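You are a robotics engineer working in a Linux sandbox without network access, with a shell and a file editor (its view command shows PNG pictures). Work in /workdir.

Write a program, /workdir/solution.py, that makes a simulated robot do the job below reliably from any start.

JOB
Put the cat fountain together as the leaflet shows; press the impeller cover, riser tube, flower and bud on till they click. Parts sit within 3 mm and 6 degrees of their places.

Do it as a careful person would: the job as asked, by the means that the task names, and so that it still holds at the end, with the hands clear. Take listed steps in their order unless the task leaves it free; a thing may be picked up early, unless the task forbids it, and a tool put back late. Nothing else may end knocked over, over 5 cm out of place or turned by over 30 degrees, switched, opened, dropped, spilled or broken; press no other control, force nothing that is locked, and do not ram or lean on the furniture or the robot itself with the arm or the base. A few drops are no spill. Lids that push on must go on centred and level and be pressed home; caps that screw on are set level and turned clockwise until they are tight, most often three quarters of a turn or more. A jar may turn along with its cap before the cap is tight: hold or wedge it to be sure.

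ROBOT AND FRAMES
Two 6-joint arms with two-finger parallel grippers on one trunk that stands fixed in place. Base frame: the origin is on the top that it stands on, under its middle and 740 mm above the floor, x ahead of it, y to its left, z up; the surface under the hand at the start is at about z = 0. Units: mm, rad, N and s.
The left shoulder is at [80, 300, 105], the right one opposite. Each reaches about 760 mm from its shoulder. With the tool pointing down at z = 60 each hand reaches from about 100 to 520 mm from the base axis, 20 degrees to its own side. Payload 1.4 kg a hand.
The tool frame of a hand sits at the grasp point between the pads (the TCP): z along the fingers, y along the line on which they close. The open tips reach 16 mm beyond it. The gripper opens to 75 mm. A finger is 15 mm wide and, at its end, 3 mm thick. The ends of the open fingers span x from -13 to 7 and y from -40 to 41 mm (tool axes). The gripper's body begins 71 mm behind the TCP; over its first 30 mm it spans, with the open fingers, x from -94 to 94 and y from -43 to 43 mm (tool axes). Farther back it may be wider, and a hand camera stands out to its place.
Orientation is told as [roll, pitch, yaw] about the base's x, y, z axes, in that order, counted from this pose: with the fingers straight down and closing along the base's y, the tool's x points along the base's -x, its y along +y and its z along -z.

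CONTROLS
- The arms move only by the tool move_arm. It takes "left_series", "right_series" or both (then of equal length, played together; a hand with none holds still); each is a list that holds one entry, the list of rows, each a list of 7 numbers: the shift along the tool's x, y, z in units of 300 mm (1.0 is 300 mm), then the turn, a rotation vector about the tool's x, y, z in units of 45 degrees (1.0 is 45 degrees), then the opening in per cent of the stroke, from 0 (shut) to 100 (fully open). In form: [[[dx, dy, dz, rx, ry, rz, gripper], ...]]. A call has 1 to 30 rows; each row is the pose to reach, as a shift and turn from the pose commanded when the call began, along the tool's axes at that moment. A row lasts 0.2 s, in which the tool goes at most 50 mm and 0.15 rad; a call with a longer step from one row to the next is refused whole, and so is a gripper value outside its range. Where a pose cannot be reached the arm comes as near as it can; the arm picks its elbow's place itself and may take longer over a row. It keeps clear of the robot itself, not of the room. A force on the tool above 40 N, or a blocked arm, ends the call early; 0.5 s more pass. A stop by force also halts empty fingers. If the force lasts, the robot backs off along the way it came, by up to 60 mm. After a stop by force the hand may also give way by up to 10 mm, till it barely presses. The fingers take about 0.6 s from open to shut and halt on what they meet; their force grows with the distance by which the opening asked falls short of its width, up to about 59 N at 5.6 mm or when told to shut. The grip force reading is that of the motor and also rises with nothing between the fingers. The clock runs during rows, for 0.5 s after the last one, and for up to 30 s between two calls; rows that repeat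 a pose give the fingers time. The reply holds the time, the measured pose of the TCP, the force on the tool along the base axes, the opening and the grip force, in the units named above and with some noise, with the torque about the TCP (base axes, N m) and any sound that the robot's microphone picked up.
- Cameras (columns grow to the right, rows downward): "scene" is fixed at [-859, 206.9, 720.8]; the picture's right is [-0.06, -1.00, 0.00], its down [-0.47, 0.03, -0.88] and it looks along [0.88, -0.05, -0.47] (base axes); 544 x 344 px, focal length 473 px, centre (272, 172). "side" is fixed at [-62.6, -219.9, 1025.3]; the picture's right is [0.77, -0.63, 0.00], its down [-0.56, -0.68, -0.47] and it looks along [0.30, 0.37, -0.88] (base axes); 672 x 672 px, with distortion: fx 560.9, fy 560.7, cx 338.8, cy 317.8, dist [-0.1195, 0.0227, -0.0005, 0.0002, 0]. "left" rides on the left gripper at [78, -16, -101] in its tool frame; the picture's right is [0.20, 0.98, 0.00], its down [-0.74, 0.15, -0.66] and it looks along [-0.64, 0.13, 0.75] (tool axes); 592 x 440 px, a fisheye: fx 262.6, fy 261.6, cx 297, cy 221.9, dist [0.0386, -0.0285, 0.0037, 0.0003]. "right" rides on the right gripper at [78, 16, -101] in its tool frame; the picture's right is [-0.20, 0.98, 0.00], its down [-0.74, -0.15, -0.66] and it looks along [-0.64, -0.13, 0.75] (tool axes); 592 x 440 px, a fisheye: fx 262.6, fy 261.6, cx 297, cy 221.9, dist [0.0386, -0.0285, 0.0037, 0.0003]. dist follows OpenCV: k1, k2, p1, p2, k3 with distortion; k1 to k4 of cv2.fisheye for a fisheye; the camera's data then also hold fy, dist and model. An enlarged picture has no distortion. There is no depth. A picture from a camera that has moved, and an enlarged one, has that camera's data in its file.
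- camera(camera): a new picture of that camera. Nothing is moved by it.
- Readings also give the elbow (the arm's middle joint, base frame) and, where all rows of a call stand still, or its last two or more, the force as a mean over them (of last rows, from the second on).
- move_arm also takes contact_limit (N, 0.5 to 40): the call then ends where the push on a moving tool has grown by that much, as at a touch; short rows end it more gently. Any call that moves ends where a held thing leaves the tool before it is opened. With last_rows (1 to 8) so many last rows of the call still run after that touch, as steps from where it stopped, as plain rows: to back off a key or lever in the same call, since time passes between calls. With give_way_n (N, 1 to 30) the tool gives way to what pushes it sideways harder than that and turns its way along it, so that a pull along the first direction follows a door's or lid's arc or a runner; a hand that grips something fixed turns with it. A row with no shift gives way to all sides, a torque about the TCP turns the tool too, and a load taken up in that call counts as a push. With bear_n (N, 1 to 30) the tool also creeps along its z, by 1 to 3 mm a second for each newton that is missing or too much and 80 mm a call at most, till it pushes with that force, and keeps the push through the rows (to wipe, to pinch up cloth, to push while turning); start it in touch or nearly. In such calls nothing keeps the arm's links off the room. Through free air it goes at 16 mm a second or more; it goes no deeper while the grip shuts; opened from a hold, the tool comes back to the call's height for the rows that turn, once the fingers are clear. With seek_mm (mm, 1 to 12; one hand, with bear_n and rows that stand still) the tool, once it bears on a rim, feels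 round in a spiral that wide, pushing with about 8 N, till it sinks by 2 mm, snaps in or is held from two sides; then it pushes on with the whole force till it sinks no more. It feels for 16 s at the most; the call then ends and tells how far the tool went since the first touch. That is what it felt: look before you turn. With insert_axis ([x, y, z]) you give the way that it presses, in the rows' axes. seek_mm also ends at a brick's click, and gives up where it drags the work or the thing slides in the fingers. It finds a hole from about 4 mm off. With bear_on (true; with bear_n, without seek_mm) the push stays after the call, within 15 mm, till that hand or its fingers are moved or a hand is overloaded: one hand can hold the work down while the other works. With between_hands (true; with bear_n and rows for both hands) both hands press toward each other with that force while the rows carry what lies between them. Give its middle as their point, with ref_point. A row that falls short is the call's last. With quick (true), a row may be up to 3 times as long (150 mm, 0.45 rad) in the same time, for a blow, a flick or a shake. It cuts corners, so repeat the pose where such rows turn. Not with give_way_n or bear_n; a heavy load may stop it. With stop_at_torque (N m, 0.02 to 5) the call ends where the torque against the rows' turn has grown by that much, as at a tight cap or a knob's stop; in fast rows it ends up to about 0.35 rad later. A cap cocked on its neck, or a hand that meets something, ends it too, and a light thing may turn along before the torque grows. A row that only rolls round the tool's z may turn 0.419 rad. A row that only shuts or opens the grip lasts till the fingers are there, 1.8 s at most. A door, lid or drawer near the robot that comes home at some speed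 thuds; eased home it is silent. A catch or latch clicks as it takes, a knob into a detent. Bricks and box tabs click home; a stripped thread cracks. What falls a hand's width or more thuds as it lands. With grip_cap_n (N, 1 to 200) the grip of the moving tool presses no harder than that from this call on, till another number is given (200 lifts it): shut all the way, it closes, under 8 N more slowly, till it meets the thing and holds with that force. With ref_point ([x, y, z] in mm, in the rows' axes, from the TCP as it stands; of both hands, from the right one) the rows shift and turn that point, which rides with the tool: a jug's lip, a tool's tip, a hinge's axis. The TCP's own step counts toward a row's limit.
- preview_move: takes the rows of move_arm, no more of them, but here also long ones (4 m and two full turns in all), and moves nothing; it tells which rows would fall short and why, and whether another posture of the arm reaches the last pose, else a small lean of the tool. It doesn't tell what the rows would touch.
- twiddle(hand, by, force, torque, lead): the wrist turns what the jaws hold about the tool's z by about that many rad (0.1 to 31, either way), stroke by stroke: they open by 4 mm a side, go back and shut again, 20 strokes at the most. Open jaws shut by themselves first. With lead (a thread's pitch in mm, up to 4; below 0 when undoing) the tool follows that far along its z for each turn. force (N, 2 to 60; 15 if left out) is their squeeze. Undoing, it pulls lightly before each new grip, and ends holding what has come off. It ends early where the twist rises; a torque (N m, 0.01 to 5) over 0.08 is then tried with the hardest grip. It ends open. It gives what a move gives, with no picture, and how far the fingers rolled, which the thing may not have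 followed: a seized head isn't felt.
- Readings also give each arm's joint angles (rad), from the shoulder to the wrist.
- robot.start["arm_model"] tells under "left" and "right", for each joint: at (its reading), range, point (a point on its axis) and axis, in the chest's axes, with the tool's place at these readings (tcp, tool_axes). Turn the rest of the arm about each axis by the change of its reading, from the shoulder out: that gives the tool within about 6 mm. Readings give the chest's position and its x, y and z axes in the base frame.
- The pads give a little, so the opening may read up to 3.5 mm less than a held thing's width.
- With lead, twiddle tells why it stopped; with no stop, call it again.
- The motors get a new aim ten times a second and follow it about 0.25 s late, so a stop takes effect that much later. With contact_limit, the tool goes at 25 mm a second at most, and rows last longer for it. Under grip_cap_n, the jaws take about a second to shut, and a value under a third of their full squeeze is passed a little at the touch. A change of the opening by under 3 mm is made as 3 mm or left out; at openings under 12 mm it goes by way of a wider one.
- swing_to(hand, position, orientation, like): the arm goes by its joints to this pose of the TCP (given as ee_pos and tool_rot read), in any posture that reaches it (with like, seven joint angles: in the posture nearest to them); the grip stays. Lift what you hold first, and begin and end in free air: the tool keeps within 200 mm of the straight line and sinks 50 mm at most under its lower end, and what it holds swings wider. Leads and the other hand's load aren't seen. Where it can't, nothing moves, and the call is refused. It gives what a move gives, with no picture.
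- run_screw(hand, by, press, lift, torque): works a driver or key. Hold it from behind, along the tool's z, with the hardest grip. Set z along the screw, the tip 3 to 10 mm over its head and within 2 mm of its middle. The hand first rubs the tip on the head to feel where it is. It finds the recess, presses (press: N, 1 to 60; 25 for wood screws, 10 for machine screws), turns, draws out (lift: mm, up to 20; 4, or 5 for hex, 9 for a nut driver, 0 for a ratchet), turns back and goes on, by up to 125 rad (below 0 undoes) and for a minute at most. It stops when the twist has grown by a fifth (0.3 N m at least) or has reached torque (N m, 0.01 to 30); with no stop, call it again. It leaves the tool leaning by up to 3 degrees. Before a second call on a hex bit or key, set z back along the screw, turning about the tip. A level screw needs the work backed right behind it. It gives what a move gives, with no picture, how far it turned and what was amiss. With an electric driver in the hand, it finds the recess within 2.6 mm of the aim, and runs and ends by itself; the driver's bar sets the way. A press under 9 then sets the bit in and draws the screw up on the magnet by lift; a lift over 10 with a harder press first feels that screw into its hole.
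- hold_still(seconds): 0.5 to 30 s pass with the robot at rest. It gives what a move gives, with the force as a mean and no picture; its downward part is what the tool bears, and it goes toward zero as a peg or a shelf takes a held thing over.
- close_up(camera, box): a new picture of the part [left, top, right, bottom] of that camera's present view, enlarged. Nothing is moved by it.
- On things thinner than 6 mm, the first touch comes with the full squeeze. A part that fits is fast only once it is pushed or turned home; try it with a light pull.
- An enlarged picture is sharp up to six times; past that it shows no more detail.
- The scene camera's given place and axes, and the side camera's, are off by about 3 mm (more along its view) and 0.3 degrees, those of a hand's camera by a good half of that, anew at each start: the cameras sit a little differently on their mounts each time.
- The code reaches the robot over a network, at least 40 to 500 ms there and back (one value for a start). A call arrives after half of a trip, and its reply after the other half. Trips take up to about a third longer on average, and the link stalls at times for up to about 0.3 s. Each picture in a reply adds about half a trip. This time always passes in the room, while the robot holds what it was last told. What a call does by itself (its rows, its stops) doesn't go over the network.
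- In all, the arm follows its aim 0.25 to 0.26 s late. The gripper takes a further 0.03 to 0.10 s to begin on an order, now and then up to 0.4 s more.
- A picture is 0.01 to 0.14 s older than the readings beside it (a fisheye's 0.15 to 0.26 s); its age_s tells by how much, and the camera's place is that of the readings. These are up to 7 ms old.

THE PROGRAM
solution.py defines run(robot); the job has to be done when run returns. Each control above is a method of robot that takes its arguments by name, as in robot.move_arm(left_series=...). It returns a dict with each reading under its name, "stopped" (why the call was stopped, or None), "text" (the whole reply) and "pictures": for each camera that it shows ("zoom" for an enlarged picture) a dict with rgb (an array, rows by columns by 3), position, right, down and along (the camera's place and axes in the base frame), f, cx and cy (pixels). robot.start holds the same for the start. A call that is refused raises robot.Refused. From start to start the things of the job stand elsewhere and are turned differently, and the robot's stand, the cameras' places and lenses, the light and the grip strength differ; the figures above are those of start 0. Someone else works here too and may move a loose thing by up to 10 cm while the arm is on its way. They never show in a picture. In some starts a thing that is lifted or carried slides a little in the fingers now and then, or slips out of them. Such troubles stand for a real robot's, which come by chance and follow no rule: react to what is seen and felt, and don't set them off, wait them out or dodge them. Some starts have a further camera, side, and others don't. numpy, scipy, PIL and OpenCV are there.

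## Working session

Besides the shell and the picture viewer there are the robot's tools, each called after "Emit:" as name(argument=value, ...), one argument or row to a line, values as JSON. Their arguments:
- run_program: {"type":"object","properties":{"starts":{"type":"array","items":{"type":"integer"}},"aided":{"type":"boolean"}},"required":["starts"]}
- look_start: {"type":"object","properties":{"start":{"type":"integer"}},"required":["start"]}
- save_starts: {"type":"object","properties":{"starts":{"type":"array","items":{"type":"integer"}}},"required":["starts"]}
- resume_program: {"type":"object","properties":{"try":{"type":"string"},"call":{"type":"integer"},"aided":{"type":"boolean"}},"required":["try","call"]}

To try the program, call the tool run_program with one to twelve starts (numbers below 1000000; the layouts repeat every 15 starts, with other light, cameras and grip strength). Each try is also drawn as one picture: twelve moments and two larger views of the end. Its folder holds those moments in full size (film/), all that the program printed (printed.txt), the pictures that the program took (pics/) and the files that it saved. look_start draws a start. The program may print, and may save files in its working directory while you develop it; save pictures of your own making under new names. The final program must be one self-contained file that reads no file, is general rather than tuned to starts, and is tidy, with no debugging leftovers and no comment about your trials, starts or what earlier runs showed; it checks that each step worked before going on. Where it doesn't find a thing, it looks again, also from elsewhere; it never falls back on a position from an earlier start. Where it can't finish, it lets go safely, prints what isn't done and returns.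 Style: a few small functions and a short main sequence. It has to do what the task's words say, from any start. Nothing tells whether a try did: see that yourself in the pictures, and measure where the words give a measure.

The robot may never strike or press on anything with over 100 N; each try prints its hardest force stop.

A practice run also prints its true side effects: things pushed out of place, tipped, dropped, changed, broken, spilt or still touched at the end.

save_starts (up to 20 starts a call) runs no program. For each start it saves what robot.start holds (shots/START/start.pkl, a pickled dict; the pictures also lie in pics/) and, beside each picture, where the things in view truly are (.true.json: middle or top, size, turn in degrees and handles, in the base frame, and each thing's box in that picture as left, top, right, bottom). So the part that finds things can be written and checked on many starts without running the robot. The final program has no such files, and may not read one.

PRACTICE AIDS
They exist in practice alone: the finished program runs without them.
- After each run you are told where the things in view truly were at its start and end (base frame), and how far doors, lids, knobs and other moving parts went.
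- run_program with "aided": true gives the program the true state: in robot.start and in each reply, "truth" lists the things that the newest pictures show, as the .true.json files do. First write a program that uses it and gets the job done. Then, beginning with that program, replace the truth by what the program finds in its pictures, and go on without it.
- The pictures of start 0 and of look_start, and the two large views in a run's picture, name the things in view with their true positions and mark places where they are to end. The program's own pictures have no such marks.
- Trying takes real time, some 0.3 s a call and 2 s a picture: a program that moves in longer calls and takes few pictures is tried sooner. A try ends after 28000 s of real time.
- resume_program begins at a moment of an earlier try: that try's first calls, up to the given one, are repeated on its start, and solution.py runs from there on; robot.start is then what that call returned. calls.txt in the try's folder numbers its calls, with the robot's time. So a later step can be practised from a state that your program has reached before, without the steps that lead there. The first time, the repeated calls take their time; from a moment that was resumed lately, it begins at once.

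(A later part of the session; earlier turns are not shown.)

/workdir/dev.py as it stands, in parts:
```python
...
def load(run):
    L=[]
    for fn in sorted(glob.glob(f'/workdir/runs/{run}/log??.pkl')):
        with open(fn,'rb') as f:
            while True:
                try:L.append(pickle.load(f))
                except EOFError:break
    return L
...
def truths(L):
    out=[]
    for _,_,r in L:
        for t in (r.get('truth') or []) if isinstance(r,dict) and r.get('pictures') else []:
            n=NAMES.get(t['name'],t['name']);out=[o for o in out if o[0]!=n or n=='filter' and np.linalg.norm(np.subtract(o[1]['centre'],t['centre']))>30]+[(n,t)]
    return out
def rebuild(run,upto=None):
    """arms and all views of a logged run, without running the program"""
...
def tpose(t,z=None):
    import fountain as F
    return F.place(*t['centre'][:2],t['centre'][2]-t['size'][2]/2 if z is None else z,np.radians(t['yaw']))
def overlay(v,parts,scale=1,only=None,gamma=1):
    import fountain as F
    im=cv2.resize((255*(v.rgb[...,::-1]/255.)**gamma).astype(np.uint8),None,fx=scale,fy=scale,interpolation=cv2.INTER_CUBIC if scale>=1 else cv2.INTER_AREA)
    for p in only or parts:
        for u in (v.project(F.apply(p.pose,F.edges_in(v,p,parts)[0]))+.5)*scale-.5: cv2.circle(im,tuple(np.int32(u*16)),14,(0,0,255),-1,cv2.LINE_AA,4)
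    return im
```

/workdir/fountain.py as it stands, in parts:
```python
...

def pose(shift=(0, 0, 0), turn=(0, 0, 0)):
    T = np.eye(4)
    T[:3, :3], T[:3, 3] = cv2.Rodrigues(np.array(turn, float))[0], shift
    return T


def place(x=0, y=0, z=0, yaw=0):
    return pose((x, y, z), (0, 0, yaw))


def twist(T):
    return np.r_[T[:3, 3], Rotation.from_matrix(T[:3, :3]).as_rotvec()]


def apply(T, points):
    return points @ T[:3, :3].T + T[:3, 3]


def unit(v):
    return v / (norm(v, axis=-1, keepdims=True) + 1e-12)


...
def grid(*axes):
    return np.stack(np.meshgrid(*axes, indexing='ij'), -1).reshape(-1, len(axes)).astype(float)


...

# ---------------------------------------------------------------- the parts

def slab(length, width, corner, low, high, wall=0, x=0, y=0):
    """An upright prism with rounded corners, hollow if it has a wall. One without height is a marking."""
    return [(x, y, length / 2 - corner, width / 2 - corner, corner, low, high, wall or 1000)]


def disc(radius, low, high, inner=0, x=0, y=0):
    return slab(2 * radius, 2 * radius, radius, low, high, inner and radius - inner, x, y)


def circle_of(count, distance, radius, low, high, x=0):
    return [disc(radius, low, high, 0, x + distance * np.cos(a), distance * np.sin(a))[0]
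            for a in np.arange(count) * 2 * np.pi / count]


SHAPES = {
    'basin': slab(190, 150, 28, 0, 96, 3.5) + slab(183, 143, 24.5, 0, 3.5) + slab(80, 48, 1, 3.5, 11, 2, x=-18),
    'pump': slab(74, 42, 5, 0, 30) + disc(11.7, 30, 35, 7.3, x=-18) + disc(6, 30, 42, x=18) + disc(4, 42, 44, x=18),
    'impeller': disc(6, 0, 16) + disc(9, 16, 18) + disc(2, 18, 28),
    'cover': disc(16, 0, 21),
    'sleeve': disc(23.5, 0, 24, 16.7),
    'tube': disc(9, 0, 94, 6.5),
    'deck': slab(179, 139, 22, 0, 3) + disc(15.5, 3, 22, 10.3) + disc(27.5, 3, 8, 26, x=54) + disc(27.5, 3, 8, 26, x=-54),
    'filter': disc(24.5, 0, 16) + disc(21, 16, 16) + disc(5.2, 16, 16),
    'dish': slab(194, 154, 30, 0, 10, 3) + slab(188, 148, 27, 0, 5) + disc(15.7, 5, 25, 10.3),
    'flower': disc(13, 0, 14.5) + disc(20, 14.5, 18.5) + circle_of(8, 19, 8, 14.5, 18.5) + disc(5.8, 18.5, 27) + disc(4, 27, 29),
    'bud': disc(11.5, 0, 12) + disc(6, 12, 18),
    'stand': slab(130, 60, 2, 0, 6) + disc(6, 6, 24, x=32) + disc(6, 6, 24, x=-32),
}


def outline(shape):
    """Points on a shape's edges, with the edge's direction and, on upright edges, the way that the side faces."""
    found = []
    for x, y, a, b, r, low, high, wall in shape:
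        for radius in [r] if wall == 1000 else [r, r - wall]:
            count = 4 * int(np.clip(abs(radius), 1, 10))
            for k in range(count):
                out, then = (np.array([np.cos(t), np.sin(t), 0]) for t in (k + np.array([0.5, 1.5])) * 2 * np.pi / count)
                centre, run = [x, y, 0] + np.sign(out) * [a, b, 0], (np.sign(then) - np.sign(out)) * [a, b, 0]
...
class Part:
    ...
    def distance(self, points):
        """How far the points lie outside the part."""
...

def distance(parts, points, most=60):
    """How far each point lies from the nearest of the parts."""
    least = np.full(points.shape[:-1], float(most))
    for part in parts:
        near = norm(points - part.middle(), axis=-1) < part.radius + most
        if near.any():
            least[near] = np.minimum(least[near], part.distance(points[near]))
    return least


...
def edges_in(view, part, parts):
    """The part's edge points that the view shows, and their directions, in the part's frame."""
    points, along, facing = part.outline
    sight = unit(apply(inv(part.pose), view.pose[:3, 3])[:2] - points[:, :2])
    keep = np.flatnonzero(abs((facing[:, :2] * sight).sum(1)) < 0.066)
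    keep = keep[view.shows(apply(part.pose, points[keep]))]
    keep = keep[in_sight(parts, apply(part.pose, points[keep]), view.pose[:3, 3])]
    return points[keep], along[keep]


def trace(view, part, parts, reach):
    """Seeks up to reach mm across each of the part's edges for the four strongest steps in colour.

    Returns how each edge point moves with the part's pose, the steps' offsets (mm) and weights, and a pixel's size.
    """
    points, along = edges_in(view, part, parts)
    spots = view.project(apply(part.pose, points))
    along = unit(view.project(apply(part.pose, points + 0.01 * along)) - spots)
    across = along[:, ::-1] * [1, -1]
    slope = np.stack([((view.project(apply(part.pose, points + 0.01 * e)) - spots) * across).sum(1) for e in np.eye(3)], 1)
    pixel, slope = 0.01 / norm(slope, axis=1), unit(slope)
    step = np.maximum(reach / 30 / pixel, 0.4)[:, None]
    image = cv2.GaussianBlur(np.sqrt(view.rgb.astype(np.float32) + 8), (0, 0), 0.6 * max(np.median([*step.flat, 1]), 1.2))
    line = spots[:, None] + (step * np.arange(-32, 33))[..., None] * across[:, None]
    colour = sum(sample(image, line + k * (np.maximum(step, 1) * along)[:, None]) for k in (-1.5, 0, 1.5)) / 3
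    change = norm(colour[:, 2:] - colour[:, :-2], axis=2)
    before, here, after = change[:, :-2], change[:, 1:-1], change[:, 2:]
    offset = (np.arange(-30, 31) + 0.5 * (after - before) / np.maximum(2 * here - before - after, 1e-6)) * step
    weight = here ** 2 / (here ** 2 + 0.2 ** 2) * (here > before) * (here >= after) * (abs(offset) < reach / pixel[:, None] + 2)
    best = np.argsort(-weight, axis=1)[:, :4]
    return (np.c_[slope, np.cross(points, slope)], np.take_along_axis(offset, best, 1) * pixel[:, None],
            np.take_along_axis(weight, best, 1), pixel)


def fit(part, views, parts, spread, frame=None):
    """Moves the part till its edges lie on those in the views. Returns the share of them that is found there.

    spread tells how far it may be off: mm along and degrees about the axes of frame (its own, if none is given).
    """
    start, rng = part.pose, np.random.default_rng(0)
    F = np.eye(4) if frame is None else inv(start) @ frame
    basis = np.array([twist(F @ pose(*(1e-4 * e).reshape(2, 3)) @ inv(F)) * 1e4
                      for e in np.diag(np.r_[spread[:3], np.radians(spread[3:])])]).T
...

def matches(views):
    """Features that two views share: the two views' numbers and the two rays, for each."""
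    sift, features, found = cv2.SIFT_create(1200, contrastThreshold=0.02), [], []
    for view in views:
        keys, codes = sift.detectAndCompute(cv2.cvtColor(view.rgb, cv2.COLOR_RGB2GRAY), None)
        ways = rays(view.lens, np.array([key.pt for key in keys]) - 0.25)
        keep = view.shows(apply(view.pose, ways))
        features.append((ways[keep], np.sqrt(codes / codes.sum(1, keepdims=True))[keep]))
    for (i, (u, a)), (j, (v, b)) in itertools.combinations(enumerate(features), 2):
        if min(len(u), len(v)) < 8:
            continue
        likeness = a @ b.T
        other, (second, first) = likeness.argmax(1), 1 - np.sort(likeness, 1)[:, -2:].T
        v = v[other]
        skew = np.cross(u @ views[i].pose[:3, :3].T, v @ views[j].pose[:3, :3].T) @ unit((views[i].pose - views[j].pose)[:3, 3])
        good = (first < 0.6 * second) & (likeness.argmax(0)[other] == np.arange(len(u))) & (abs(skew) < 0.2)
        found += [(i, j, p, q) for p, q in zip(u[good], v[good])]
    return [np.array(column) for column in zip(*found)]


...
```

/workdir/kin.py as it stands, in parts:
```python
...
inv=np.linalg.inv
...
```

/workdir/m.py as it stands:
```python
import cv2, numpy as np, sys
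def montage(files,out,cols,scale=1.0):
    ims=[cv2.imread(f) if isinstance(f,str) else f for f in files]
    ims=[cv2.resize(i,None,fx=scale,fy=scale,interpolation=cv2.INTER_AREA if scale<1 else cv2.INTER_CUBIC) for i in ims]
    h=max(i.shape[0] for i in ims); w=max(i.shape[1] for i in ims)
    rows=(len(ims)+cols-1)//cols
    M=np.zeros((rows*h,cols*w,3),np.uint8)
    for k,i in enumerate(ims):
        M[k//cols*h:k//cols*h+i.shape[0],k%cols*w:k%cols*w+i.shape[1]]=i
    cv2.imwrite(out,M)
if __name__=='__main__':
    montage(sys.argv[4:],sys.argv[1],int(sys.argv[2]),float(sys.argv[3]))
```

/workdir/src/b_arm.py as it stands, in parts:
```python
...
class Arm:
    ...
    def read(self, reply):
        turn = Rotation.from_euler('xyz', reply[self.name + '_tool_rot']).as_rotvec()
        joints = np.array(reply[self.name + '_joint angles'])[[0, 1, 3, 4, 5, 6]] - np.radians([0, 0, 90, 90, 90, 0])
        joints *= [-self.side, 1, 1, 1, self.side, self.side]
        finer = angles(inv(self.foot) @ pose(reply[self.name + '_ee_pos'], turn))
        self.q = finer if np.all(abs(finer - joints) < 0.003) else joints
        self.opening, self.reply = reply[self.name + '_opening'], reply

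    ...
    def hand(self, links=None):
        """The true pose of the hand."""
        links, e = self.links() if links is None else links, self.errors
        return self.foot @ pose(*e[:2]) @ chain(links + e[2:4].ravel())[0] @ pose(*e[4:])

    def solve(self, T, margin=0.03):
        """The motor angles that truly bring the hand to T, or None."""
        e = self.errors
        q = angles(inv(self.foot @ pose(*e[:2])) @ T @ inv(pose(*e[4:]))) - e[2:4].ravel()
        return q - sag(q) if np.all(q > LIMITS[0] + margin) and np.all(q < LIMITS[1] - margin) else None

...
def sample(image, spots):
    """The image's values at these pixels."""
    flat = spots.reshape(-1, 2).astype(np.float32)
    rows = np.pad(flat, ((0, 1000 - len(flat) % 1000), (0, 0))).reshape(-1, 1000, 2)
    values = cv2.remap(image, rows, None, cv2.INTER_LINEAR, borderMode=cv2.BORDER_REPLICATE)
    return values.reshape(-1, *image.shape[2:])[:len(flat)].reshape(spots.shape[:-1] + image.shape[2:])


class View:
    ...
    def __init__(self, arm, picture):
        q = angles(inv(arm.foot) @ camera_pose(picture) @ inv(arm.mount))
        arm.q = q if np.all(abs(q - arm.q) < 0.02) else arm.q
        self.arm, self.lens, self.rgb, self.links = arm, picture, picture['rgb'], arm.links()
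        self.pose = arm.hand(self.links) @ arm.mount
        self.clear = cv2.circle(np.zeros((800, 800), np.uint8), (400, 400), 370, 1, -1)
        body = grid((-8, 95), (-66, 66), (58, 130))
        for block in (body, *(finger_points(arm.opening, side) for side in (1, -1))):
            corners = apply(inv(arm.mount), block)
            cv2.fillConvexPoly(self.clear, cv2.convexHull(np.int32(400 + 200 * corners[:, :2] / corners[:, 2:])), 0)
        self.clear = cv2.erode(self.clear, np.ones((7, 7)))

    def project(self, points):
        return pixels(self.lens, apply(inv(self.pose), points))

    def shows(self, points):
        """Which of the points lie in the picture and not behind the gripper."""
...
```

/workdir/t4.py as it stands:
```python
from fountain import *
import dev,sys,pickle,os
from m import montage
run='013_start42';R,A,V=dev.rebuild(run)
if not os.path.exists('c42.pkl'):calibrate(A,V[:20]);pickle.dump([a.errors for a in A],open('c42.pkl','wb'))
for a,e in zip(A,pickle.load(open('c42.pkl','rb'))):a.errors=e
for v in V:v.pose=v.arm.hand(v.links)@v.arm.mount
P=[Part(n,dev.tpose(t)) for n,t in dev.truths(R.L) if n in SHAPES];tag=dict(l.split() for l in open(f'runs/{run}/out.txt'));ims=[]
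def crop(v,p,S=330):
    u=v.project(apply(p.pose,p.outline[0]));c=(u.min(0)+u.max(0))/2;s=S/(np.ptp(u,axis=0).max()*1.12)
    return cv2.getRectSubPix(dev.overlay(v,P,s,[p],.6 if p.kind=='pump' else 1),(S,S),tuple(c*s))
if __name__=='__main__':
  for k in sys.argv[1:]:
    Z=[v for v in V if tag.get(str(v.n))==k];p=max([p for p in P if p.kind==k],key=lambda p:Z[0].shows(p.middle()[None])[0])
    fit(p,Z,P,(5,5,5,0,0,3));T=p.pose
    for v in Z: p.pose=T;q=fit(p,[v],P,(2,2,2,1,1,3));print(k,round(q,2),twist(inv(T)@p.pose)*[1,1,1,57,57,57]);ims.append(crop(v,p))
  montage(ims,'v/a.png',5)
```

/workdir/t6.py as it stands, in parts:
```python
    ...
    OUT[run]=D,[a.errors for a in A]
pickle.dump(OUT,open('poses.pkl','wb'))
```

```bash
cd /workdir && python3 - <<'E'
s=open('src/c_parts.py').read()
i=s.index('def distance(parts')
s='''# ---------------------------------------------------------------- the parts

def slab(length, width, corner, low, high, wall=0, x=0, y=0, yaw=0, dome=0):
    """An upright prism with rounded corners, hollow if it has a wall. One without height is a marking."""
    return [(x, y, yaw, length / 2 - corner, width / 2 - corner, corner, low, high, wall or np.inf, dome)]


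def disc(radius, low, high, inner=0, x=0, dome=0):
    return slab(2 * radius, 2 * radius, radius, low, high, inner and radius - inner, x, dome=dome)


def around(count, shape, centre=0, phase=0):
    """Copies of the shape, evenly spaced round a point on the x axis."""
    return [(*apply(place(centre, yaw=turn), np.array([x, y, 0]))[:2], yaw + turn, *rest)
            for x, y, yaw, *rest in shape for turn in (np.arange(count) + phase) * 2 * np.pi / count]


def sieve(z):
    return around(2, disc(2, z, z, x=54) + around(6, disc(2, z, z, x=9), 54) + around(12, disc(2, z, z, x=18), 54))


SHAPES = {
    'basin': slab(190, 150, 28, 0, 96, 3.5) + slab(183, 143, 24.5, 0, 3.5)
    + around(2, slab(8, 40, 0, 3.5, 62, x=87.5) + slab(60, 8, 0, 3.5, 62, y=67.5))
    + around(2, slab(3, 50, 0, 3.5, 11, x=40) + slab(24, 3, 0, 3.5, 11, x=29, y=24) + slab(24, 3, 0, 3.5, 11, x=29, y=-24), -18),
    'pump': slab(74, 42, 5, 0, 30) + disc(11.7, 30, 35, 7.3, x=-18) + disc(6, 30, 42, x=18) + disc(4, 44, 44, x=18),
    'impeller': disc(6, 0, 16) + disc(9.8, 16, 18) + disc(2.7, 18, 28) + around(3, slab(19.6, 1.5, 0, 18, 28)),
    'cover': disc(16, 0, 19) + disc(15.5, 19, 21) + around(6, disc(1.5, 21, 21, x=5)) + around(12, disc(1.5, 21, 21, x=10.5)),
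    'sleeve': disc(23.5, 0, 24, 16.7),
    'tube': disc(9, 0, 94, 6.5),
    'deck': slab(179, 139, 22, 0, 3) + disc(15.5, 3, 22, 10.3) + around(2, disc(27.5, 3, 8, 26, x=54)) + sieve(3),
    'filter': disc(24.5, 0, 15) + disc(21, 16, 16) + disc(5.2, 16.1, 16.1),
    'dish': slab(194, 154, 30, 4, 10, 2) + slab(190, 150, 28, 0, 7) + disc(15.7, 7, 25, 10.3) + sieve(7),
    'flower': disc(13, 0, 14.5) + disc(16, 14.5, 18.5) + around(8, disc(9, 14.5, 18.5, x=18), phase=0.5)
    + disc(5.8, 18.5, 27) + disc(4, 29, 29),
    'bud': disc(11.5, 0, 18, dome=6),
    'stand': slab(130, 60, 0, 0, 6) + disc(9.5, 6, 15, 7, x=-32) + disc(5, 6, 24, x=32),
}


def depth(shape, points):
    """How far the points lie outside the shape."""
    px, py, pz = np.moveaxis(points, -1, 0)[..., None]
    x, y, yaw, a, b, r, low, high, wall, dome = shape[shape[:, 7] > shape[:, 6]].T
    u = abs((px - x) * np.cos(yaw) + (py - y) * np.sin(yaw)) - a
    v = abs((py - y) * np.cos(yaw) - (px - x) * np.sin(yaw)) - b
    side = np.hypot(np.maximum(u, 0), np.maximum(v, 0)) + np.minimum(np.maximum(u, v), 0) - r
    u, v = np.maximum(side, -side - wall), np.maximum(low - pz, pz - high + dome)
    return (np.hypot(np.maximum(u, 0), np.maximum(v, 0)) + np.minimum(np.maximum(u, v), 0)).min(-1)


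def rim(a, b, r, count):
    """Points round a rounded rectangle, each with the way out."""
    for k in range(count):
        out, then = (np.array([np.cos(t), np.sin(t), 0]) for t in (k + np.array([0.5, 1.5])) * 2 * np.pi / count)
        corner, run = np.sign(out) * [a, b, 0], (np.sign(then) - np.sign(out)) * [a, b, 0]
        if r or count > 40:
            yield corner + r * out, out
        for share in np.linspace(0, 1, int(1.6 * norm(run) ** 0.5) + 2)[1:-1] if count <= 40 else ():
            yield corner + r * unit(out + then) + share * run, unit(out + then)


def outline(shape):
    """Points on a shape's sharp edges, with their direction, and on its sides, with the way that these face."""
    found, none = [], np.zeros(3)
    for x, y, yaw, a, b, r, low, high, wall, dome in shape:
        own = []
        for radius, sign in [(r, 1), (r - wall, -1)][:1 + (wall < np.inf)]:
            for p, out in rim(a, b, radius, 4 * int(np.clip(radius, 1, 10))):
                for z, inward in {high: -1, low: 1}.items() if not dome else [(low, 1)]:
                    own.append((p + z * UP, np.cross(UP, out), none, sign * out + inward * UP))
        for p, out in rim(a, b, r, 48):
            own += [(p + z * UP, none, out, out) for z in np.linspace(low, high - dome, int(1.6 * (high - low) ** 0.5))[1:-1]]
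            own += [(p * np.cos(t) + (high - dome + dome * np.sin(t)) * UP, none,
                     unit(dome * np.cos(t) * out + r * np.sin(t) * UP), out) for t in np.arange(0.04, 1.5, 0.07) if dome]
        found += list(apply(place(yaw=yaw), np.array(own)) + [(x, y, 0), none, none, none])
    points, along, facing, beside = np.array(found).transpose(1, 0, 2)
    bare = depth(shape, points + 0.3 * beside) > 0
    return points[bare], along[bare], facing[bare]


class Part:
    """A thing in the room: its shape and where it is."""

    def __init__(self, kind, T, shape=None):
        self.kind, self.pose, self.shape = kind, T, np.array(shape or SHAPES[kind], float)
        self.outline = outline(self.shape)
        self.height = self.shape[:, 7].max()
        self.radius = norm(self.outline[0] - self.height / 2 * UP, axis=1).max()

    def middle(self):
        return apply(self.pose, self.height / 2 * UP)


'''+s[i:].replace('part.distance(points[near])','depth(part.shape, apply(inv(part.pose), points[near]))')
open('src/c_parts.py','w').write(s)
s=open('src/a_base.py').read()
s=s.replace("def pose(shift","UP = np.array([0, 0, 1.0])\n\n\ndef pose(shift")
open('src/a_base.py','w').write(s)
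s=open('src/d_see.py').read()
s=s.replace("""    sight = unit(apply(inv(part.pose), view.pose[:3, 3])[:2] - points[:, :2])
    keep = np.flatnonzero(abs((facing[:, :2] * sight).sum(1)) < 0.066)
""","""    sight = unit(apply(inv(part.pose), view.pose[:3, 3]) - points)
    keep = np.flatnonzero(abs((facing * sight).sum(1)) <= 0.066 * norm(sight[:, :2], axis=1))
""").replace("return points[keep], along[keep]","return points[keep], (along + np.cross(facing, sight))[keep]")
i=s.index('def fit(');j=s.index('def matches')
s=s[:i]+'''def likeness(part, view, parts, moves, blur):
    """For each of the moves of the part (twists in its frame), how well the view's edges run along its own."""
    points, along = edges_in(view, part, parts)
    points, along = points[::1 + len(points) // 250], along[::1 + len(points) // 250]
    turns = Rotation.from_rotvec(moves[:, 3:]).as_matrix().transpose(0, 2, 1)
    spots, ahead = (view.project(apply(part.pose, p @ turns + moves[:, None, :3])) for p in (points, points + 0.01 * along))
    size = max(blur * view.lens['f'] / norm(part.middle() - view.pose[:3, 3]), 0.7)
    grain = sample(cv2.GaussianBlur(view.grain(), (0, 0), size), spots) * size
    return ((grain @ [1, -1j]) * (unit(ahead - spots) @ [1, 1j]) ** 2).real.sum(1)


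def fit(part, views, parts, spread, frame=None):
    """Moves the part till its edges lie on those in the views. Returns the share of them that is found there.

    spread tells how far it may be off: mm along and degrees about the axes of frame (its own, if none is given).
    """
    start, rng, parts = part.pose, np.random.default_rng(0), [part] + [p for p in parts if p is not part]
    F = np.eye(4) if frame is None else inv(start) @ frame
    basis = np.array([twist(F @ pose(*(1e-4 * e).reshape(2, 3)) @ inv(F)) * 1e4
                      for e in np.diag(np.r_[spread[:3], np.radians(spread[3:])])]).T
    doubt, best = max(*spread[:3], np.radians(max(spread[3:5])) * part.radius), np.zeros((1, 6))
    for share in (1, 0.3, 0.1)[:2 + (doubt > 2.5)]:
        tries = np.vstack([best, (best + share * rng.normal(size=(1 + int(2000 / len(views) / len(best)), *best.shape))).reshape(-1, 6)])
        score = sum(likeness(part, view, parts, tries @ basis.T, max(doubt * share / 3, 0.25)) for view in views)
        best = tries[np.argsort(score.max() * (tries ** 2).sum(1) / 100 - score)[:10]]
    x = best[0]
    part.pose = start @ pose(*(basis @ x).reshape(2, 3))
    for reach in (2.5, 1):
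        slope, offset, weight, pixel = (np.concatenate(v) for v in zip(*(trace(v, part, parts, reach) for v in views)))
        if len(pixel) < 12:
            part.pose = start
            return 0
        slope = slope @ np.array([twist(inv(part.pose) @ start @ pose(*(basis @ (x + 1e-4 * e)).reshape(2, 3))) for e in np.eye(6)]).T * 1e4
        offset, width = offset + (slope @ x)[:, None], np.hypot(reach / 12, 0.6 * pixel)
        for blur in (4, 4, 3, 3, 2, 2, 2, 2, 3):
            share = weight / (1 + ((offset - (slope @ x)[:, None]) / (blur * width[:, None])) ** 2) ** 2
            target, trust = offset[np.arange(len(share)), share.argmax(1)], share.max(1) / width ** 2 / 6
            x = np.linalg.solve(slope.T * trust @ slope + np.eye(6), slope.T @ (trust * target))
        part.pose = start @ pose(*(basis @ x).reshape(2, 3))
    return share.max(1).mean()


'''+s[j:]
s=s.replace("likeness = a @ b.T","alike = a @ b.T").replace("likeness.argmax","alike.argmax").replace("np.sort(likeness, 1)","np.sort(alike, 1)")
s=s.replace("cv2.GaussianBlur(np.sqrt(view.rgb.astype(np.float32) + 8), (0, 0), 0.6 * max(np.median([*step.flat, 1]), 1.2))","view.tones(0.6 * max(np.median([*step.flat, 1]), 1.2))")
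open('src/d_see.py','w').write(s)
s=open('src/b_arm.py').read()
s=s.replace("    def project(self",'''    def tones(self, blur):
        return cv2.GaussianBlur(np.sqrt(self.rgb.astype(np.float32) + 8), (0, 0), blur)

    def grain(self):
        """Thin lines where the picture has edges, holding the cosine and sine of twice their direction."""
        if self.lines is None:
            down, right = np.gradient(self.tones(1), axis=(0, 1))
            field = np.dstack([(down ** 2 - right ** 2).sum(2), -2 * (down * right).sum(2)])
            self.lines = field / (cv2.dilate(norm(field, axis=2), np.ones((5, 5))) + 0.015)[..., None]
        return self.lines

    def project(self''').replace("        self.pose = arm.hand(self.links) @ arm.mount\n","        self.pose, self.lines = arm.hand(self.links) @ arm.mount, None\n")
open('src/b_arm.py','w').write(s)
E
./build.sh; cat > dims.py <<'E'
# refines the dimensions of a shape on a set of views: numbers written as v.name(start) are free
from fountain import *
import fountain as F,dev
from scipy.spatial import cKDTree
def refine(kind,expr,vals,items,fixed=(),its=5,rot=.7):
    """items: list of [view, pose, others]"""
    names=[k for k in vals if k not in fixed];v0=dict(vals);mk=lambda d:Part(kind,np.eye(4),eval(expr,vars(F),d))
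    for it in range(its):
        p=mk(vals);D=[]
        for k in names:
            o=mk({**vals,k:vals[k]+1e-4}).outline[0];d,i=cKDTree(o).query(p.outline[0]);D.append((o[i]-p.outline[0])*1e4*(d<1e-3)[:,None])
        D=np.array(D);tree=cKDTree(p.outline[0]);n=len(names);J=[];T=[];reach=[3,2.5,2,1.5,1][min(it,4)]
        for m,(v,P,oth) in enumerate(items):
            p.pose=P;t=trace(v,p,[p]+oth,reach);i=tree.query(edges_in(v,p,[p]+oth)[0])[1];j=np.zeros((len(i),n+6*len(items)));j[:,:n]=(D[:,i]*t[0][:,:3]).sum(2).T;j[:,n+6*m:n+6*m+6]=t[0];J.append(j);T.append(t)
        J=np.vstack(J);o,w,px=[np.concatenate([t[k] for t in T]) for k in(1,2,3)];x=np.zeros(J.shape[1]);pr=np.r_[np.ones(n),np.tile(1/np.array([3,3,3,rot/57,rot/57,.03])**2,len(items))]
        for b in(4,4,4,3,3,3,2,2,2,2):
            wd=np.hypot(reach/12,.6*px);s=w/(1+((o-(J@x)[:,None])/(b*wd[:,None]))**2)**2;W=s.max(1)/wd**2/4;C=inv(J.T*W@J+np.diag(pr));x=C@J.T@(W*o[np.arange(len(o)),s.argmax(1)])
        for k,d in zip(names,x):vals[k]+=d
        for m,i in enumerate(items):i[1]=i[1]@pose(*x[n+6*m:n+6*m+6].reshape(2,3))
    print(kind,len(items),'q%.2f'%s.max(1).mean(),' '.join('%s=%.2f(%.2f)'%(k,vals[k],C[i,i]**.5) for i,k in enumerate(names)));return mk(vals)
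def crop(v,p,oth,S=330):
    u=v.project(apply(p.pose,edges_in(v,p,[p])[0]));c=(u.min(0)+u.max(0))/2;s=S/(np.ptp(u,axis=0).max()*1.12)
    return cv2.getRectSubPix(dev.overlay(v,[p]+oth,s,[p],.6 if p.kind=='pump' else 1),(S,S),tuple(c*s))
SV='around(2,disc(h,z,z,x=cx)+around(6,disc(h,z,z,x=h1),cx)+around(12,disc(h,z,z,x=h2),cx))'
M=dict(
basin=('slab(190,150,r,0,96,w)+slab(190-2*w,150-2*w,r-w,0,f)+around(2,slab(d,la,0,f,lz,x=95-w-d/2)+slab(lb,d,0,f,lz,y=75-w-d/2))+around(2,slab(t,2*fy+t,0,f,fz,x=fx)+slab(fl,t,0,f,fz,x=fx-fl/2,y=fy)+slab(fl,t,0,f,fz,x=fx-fl/2,y=-fy),c)',dict(r=28,w=3.5,f=3.5,d=8,la=40,lb=60,lz=62,t=3,fx=40,fy=24,fz=11,fl=24,c=-18)),
pump=('slab(74,42,r,0,z)+disc(ro,z,zc,ri,x=-a)+disc(o,z,zo,x=b)+disc(o2,zt,zt,x=b)',dict(r=5,z=30,ro=11.7,ri=7.3,zc=35,a=18,b=18,o=6,zo=42,o2=4,zt=44)),
impeller=('disc(m,0,z1)+disc(10,z1,z2)+disc(h,z2,z3)+around(3,slab(l,w,0,z2,z3))',dict(m=6,z1=16,z2=18,z3=28,h=2.7,l=19.6,w=1.5)),
cover=('disc(16,0,z1)+disc(r,z1,z)+around(6,disc(h,z,z,x=a))+around(12,disc(h,z,z,x=b))',dict(z1=19,z=21,r=15.5,h=1.5,a=5,b=10.5)),
sleeve=('disc(23.5,0,z,r)',dict(z=24,r=16.7)),tube=('disc(R,0,94,r)',dict(R=9,r=6.5)),
deck=('slab(179,139,r,0,z)+disc(co,z,zc,ci)+around(2,disc(ro,z,zr,ri,x=cx))+'+SV,dict(r=22,z=3,co=15.5,ci=10.3,zc=22,ro=27.5,ri=26,zr=8,cx=54,h=2,h1=9,h2=18)),
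filter=('disc(24.5,0,z)+disc(a,za,za)+disc(b,zb,zb)',dict(z=15,a=21,za=15.7,b=5.2,zb=16)),
dish=('slab(194,154,r,z0,zr,w)+slab(194-2*w,154-2*w,r-w,z0,z)+disc(co,z,25,ci)+'+SV,dict(r=30,z0=4,zr=10,w=2,z=7,co=15.7,ci=10.3,cx=54,h=2,h1=9,h2=18)),
flower=('disc(13,0,z0)+disc(16,z0,z)+around(8,disc(r,z0,z,x=18),phase=.5)+disc(p,z,zp)+disc(p2,29,29)',dict(z0=14.5,z=18.5,r=9,p=5.8,zp=27,p2=4)),
bud=('disc(11.5,0,z,dome=d)',dict(z=18,d=6)),
stand=('slab(130,60,0,0,z)+disc(ro,z,zr,ri,x=-c)',dict(z=6,ro=9.5,ri=7,zr=15,c=32)))
E
cat > t5.py <<'E'
from t4 import *
from dims import refine,M,crop
for p in P:p.pose=inv(pose((3,0,3),(0,-.02,0)))@p.pose
for k in sys.argv[1:]:
    items=[]
    for p in P:
        if p.kind!=k:continue
        T=p.pose;oth=[o for o in P if o is not p]
        for v in V[20:]:
            p.pose=T
            if v.shows(apply(T,p.outline[0])).mean()<(.2 if tag[str(v.n)]==k else .7):continue
            q=fit(p,[v],P,(5,5,3,.5,.5,2 if k in('basin','deck','dish','pump','stand') else 20))
            if q>.3 or tag[str(v.n)]==k:items.append([v,p.pose,oth])
        p.pose=T
    p=refine(k,*M[k],items)
    for v,T,oth in [i for i in items if tag[str(i[0].n)]==k][:3 if k=='basin' else 2]:p.pose=T;ims.append(crop(v,p,oth,int(os.environ.get('S',330))))
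montage(ims,'v/a.png',1600//ims[0].shape[0])
E
export OMP_NUM_THREADS=1; S=520 python3 t5.py basin dish deck; cp v/a.png v/b.png; S=260 python3 t5.py pump impeller cover sleeve tube filter flower bud stand
```

```text
basin 3 q0.47 r=28.89(0.34) w=4.06(0.09) f=5.15(0.25) d=7.85(0.16) la=40.18(0.57) lb=62.50(0.51) lz=66.52(0.23) t=2.89(0.14) fx=39.98(0.11) fy=23.86(0.11) fz=12.42(0.20) fl=24.85(0.25) c=-18.07(0.15)
dish 4 q0.59 r=30.22(0.28) z0=1.19(0.44) zr=10.31(0.21) w=1.14(0.08) z=7.59(0.18) co=16.20(0.07) ci=9.83(0.09) cx=54.32(0.08) h=1.80(0.05) h1=9.24(0.12) h2=18.50(0.09)
deck 3 q0.76 r=23.96(0.27) z=3.67(0.34) co=15.88(0.06) ci=9.56(0.06) zc=20.82(0.37) ro=27.69(0.05) ri=25.53(0.05) zr=8.38(0.35) cx=53.97(0.05) h=1.85(0.04) h1=8.94(0.09) h2=17.94(0.06)
pump 5 q0.51 r=5.24(0.17) z=30.02(0.25) ro=11.77(0.04) ri=7.19(0.04) zc=35.06(0.27) a=15.15(0.07) b=19.90(0.08) o=5.19(0.05) zo=41.92(0.32) o2=4.63(0.07) zt=43.32(0.32)
impeller 6 q0.62 m=6.23(0.09) z1=16.57(0.22) z2=18.62(0.21) z3=27.50(0.22) h=3.11(0.04) l=20.02(0.10) w=1.53(0.05)
cover 3 q0.67 z1=18.79(0.14) z=20.50(0.13) r=15.39(0.04) h=1.37(0.02) a=4.96(0.05) b=10.46(0.04)
sleeve 4 q0.86 z=22.92(0.10) r=16.71(0.03)
tube 7 q0.81 R=9.00(0.05) r=6.34(0.05)
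filter 11 q0.74 z=17.14(0.09) a=21.66(0.02) za=17.36(0.09) b=5.37(0.03) zb=17.36(0.09)
flower 3 q0.53 z0=14.46(0.18) z=18.57(0.17) r=9.79(0.09) p=6.27(0.05) zp=26.72(0.20) p2=4.53(0.07)
bud 2 q0.79 z=17.61(0.48) d=8.07(0.90)
stand 8 q0.67 z=5.30(0.14) ro=10.87(0.04) ri=7.61(0.04) zr=13.24(0.17) c=32.70(0.08)
```

View /workdir/v/b.png

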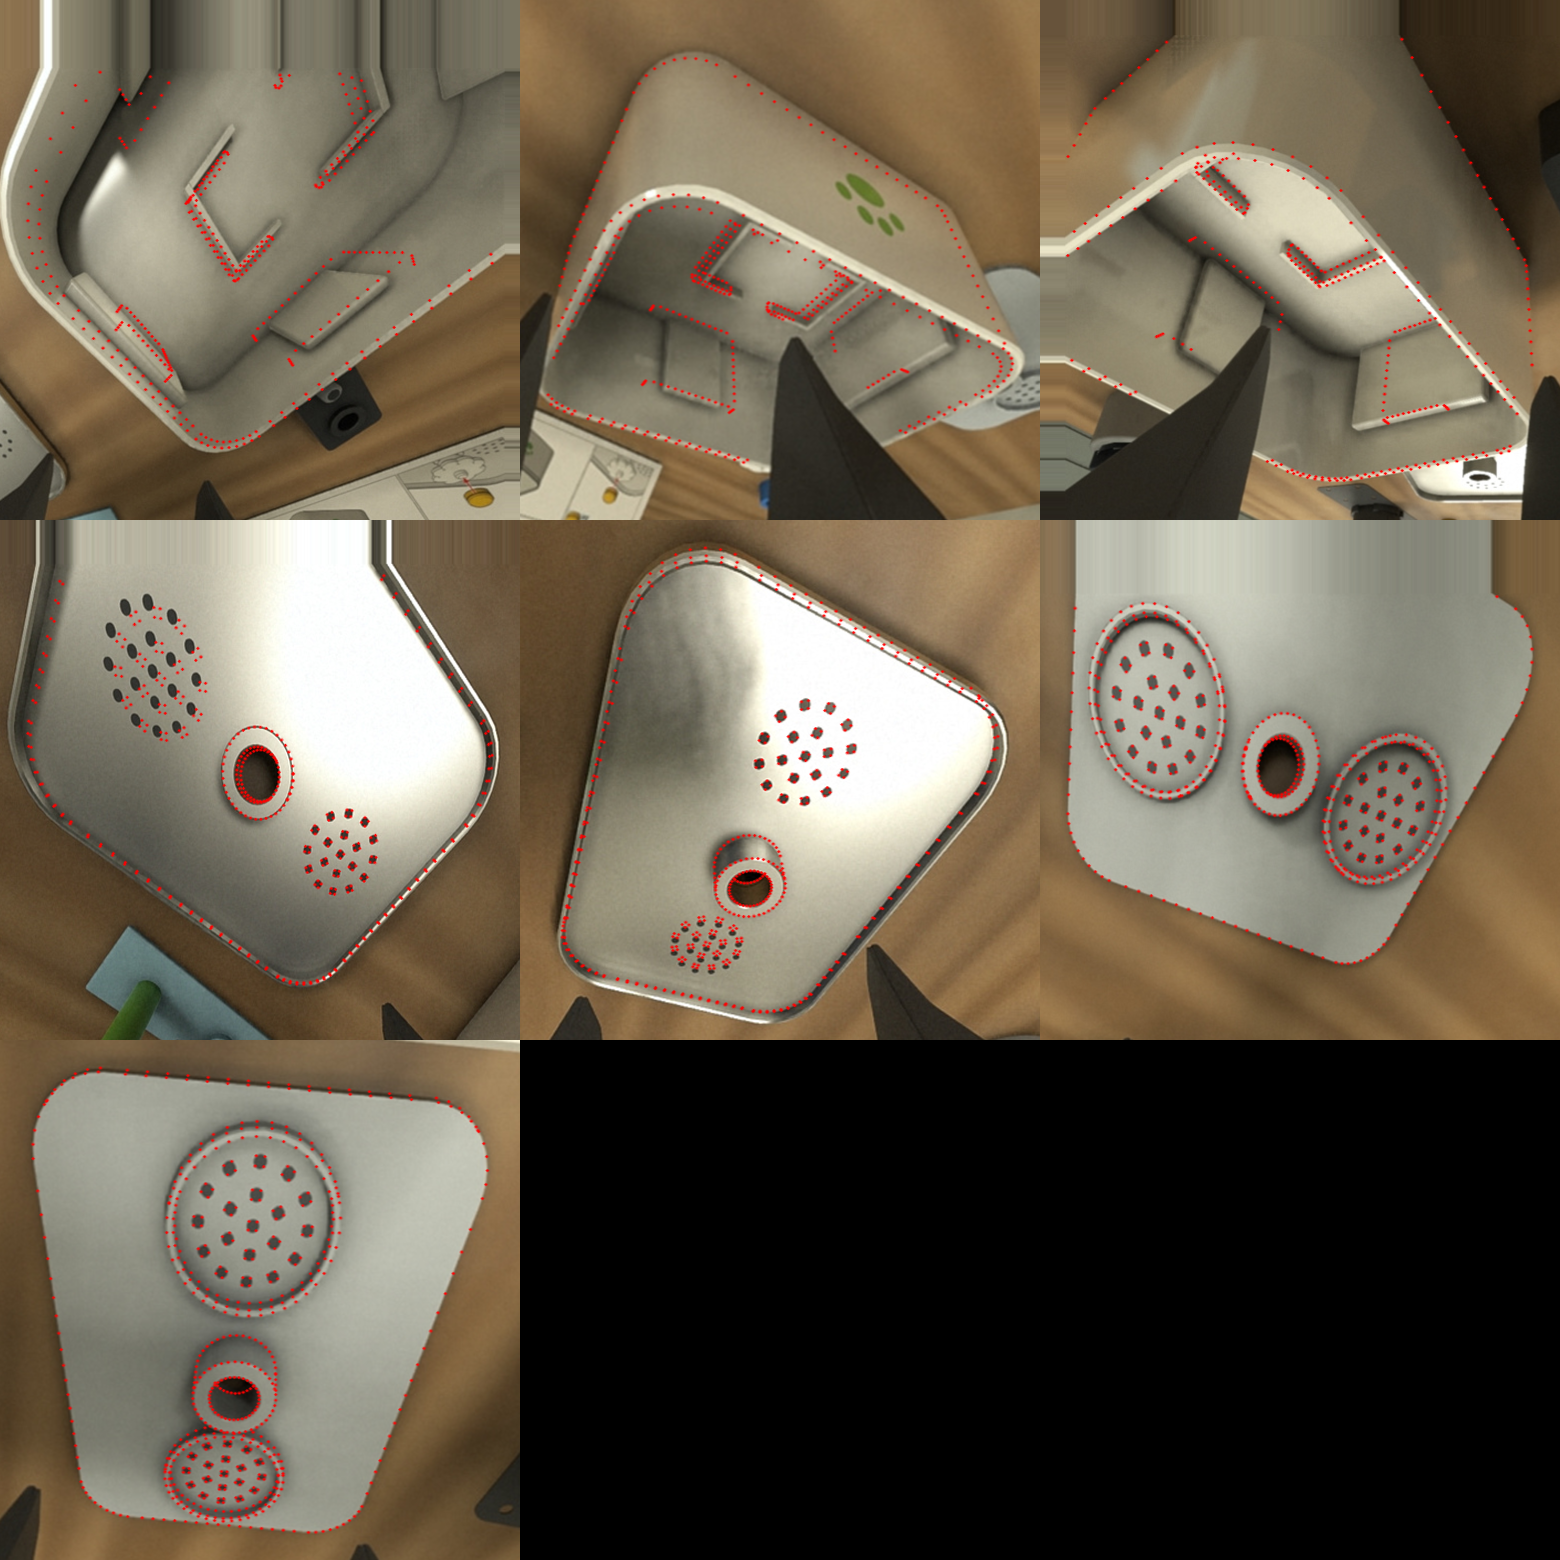

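View /workdir/v/a.png

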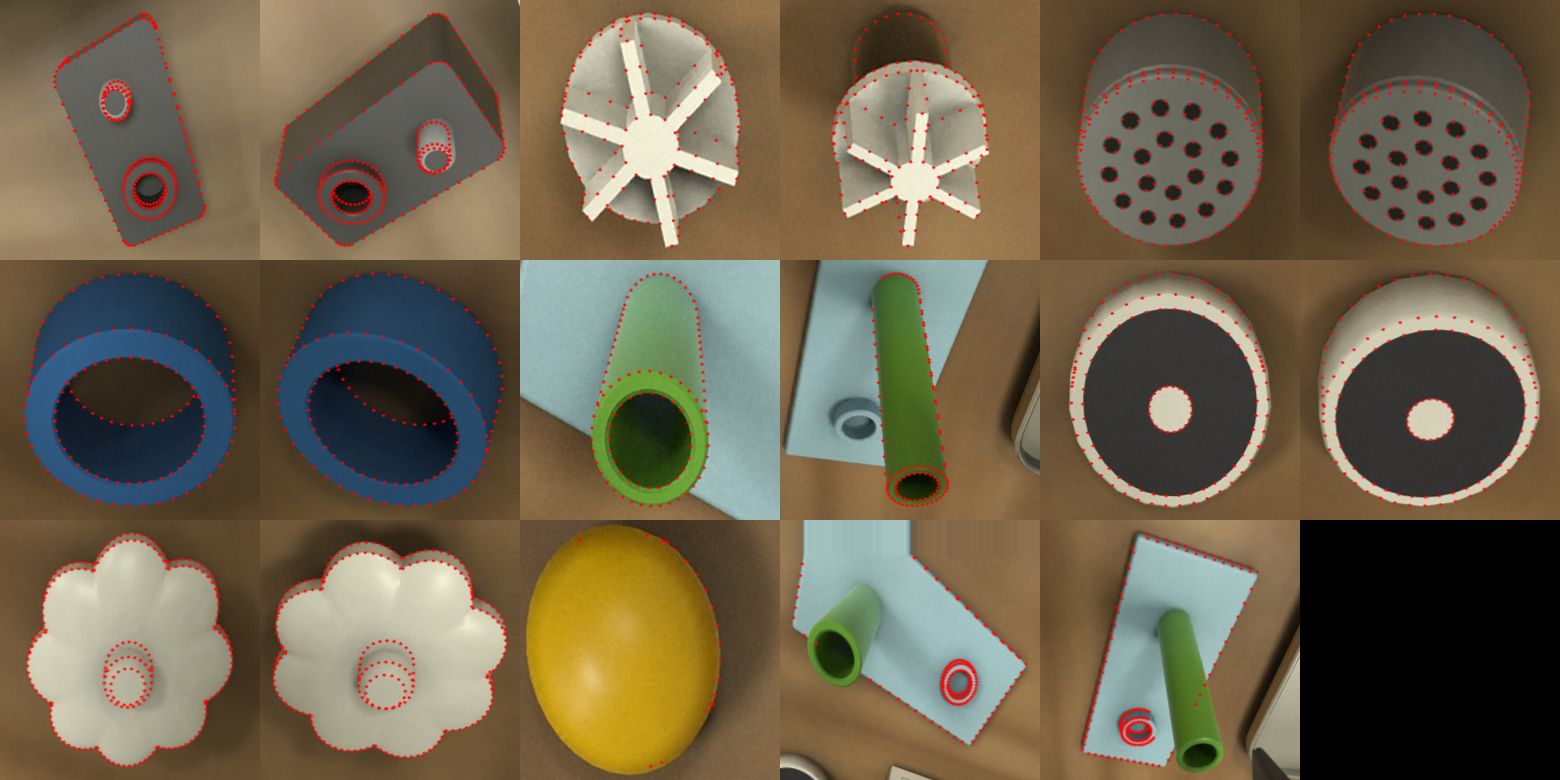

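```bash
cd /workdir && cat > ct.py <<'E'
from fountain import *
import dev,pickle
from m import montage
S={}
def sec(key,v,T,a,b,line,d):
    g=grid(b,a);acc=0;n=0
    for t in line:
        P=apply(T,t(g[:,1],g[:,0]));u=v.project(P);w=unit(v.project(P+.01*T[:3,d])-u);ok=v.shows(P)
        acc=acc+ok*np.maximum(((sample(v.grain(),u)@[1,-1j])*(w@[1,1j])**2).real,0);n=n+ok
    s=S.setdefault(key,[0,0,a,b]);s[0]=s[0]+acc;s[1]=s[1]+n
for run,(D,E) in pickle.load(open('poses.pkl','rb')).items():
    R,A,V=dev.rebuild(run);tr=dict(dev.truths(R.L[:1]+R.L[45:0:-1]))
    for v,d in zip(V,D):
        v.pose=d[2]
        for k,top in(('basin',102),('dish',30)):
            T=dev.tpose(tr[k],0)
            if norm(T[:3,3]-v.pose[:3,3])>420:continue
            sec(k+'x',v,T,np.arange(-102,102,.5),np.arange(top,-6,-.5),[lambda x,z,y=y:np.c_[x,0*x+y,z] for y in(-14,0,14)],1)
            sec(k+'y',v,T,np.arange(-102,102,.5),np.arange(top,-6,-.5),[lambda y,z,x=x:np.c_[0*y+x,y,z] for x in(0,8,16)],0)
ims=[]
for k,(s,n,a,b) in S.items():
    im=(s/(n+1)).reshape(len(b),len(a));im=cv2.resize(np.uint8(255*(im/im.max())),None,fx=2,fy=2);im=cv2.applyColorMap(im,cv2.COLORMAP_INFERNO)
    for x in range(-100,101,10):im[::8,(x+102)*4+1]=160;cv2.putText(im,str(x),((x+102)*4-8,9),0,.3,(255,255,255))
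    for z in range(0,int(b[0]),10):im[int(b[0]-z)*4+1,::8]=160;cv2.putText(im,str(z),(0,int(b[0]-z)*4),0,.3,(255,255,255))
    ims.append(im)
montage(ims,'v/a.png',2);cv2.imwrite('v/a.png',cv2.imread('v/a.png')[:580])
E
OMP_NUM_THREADS=1 python3 ct.py
```

```text
(no output)
```

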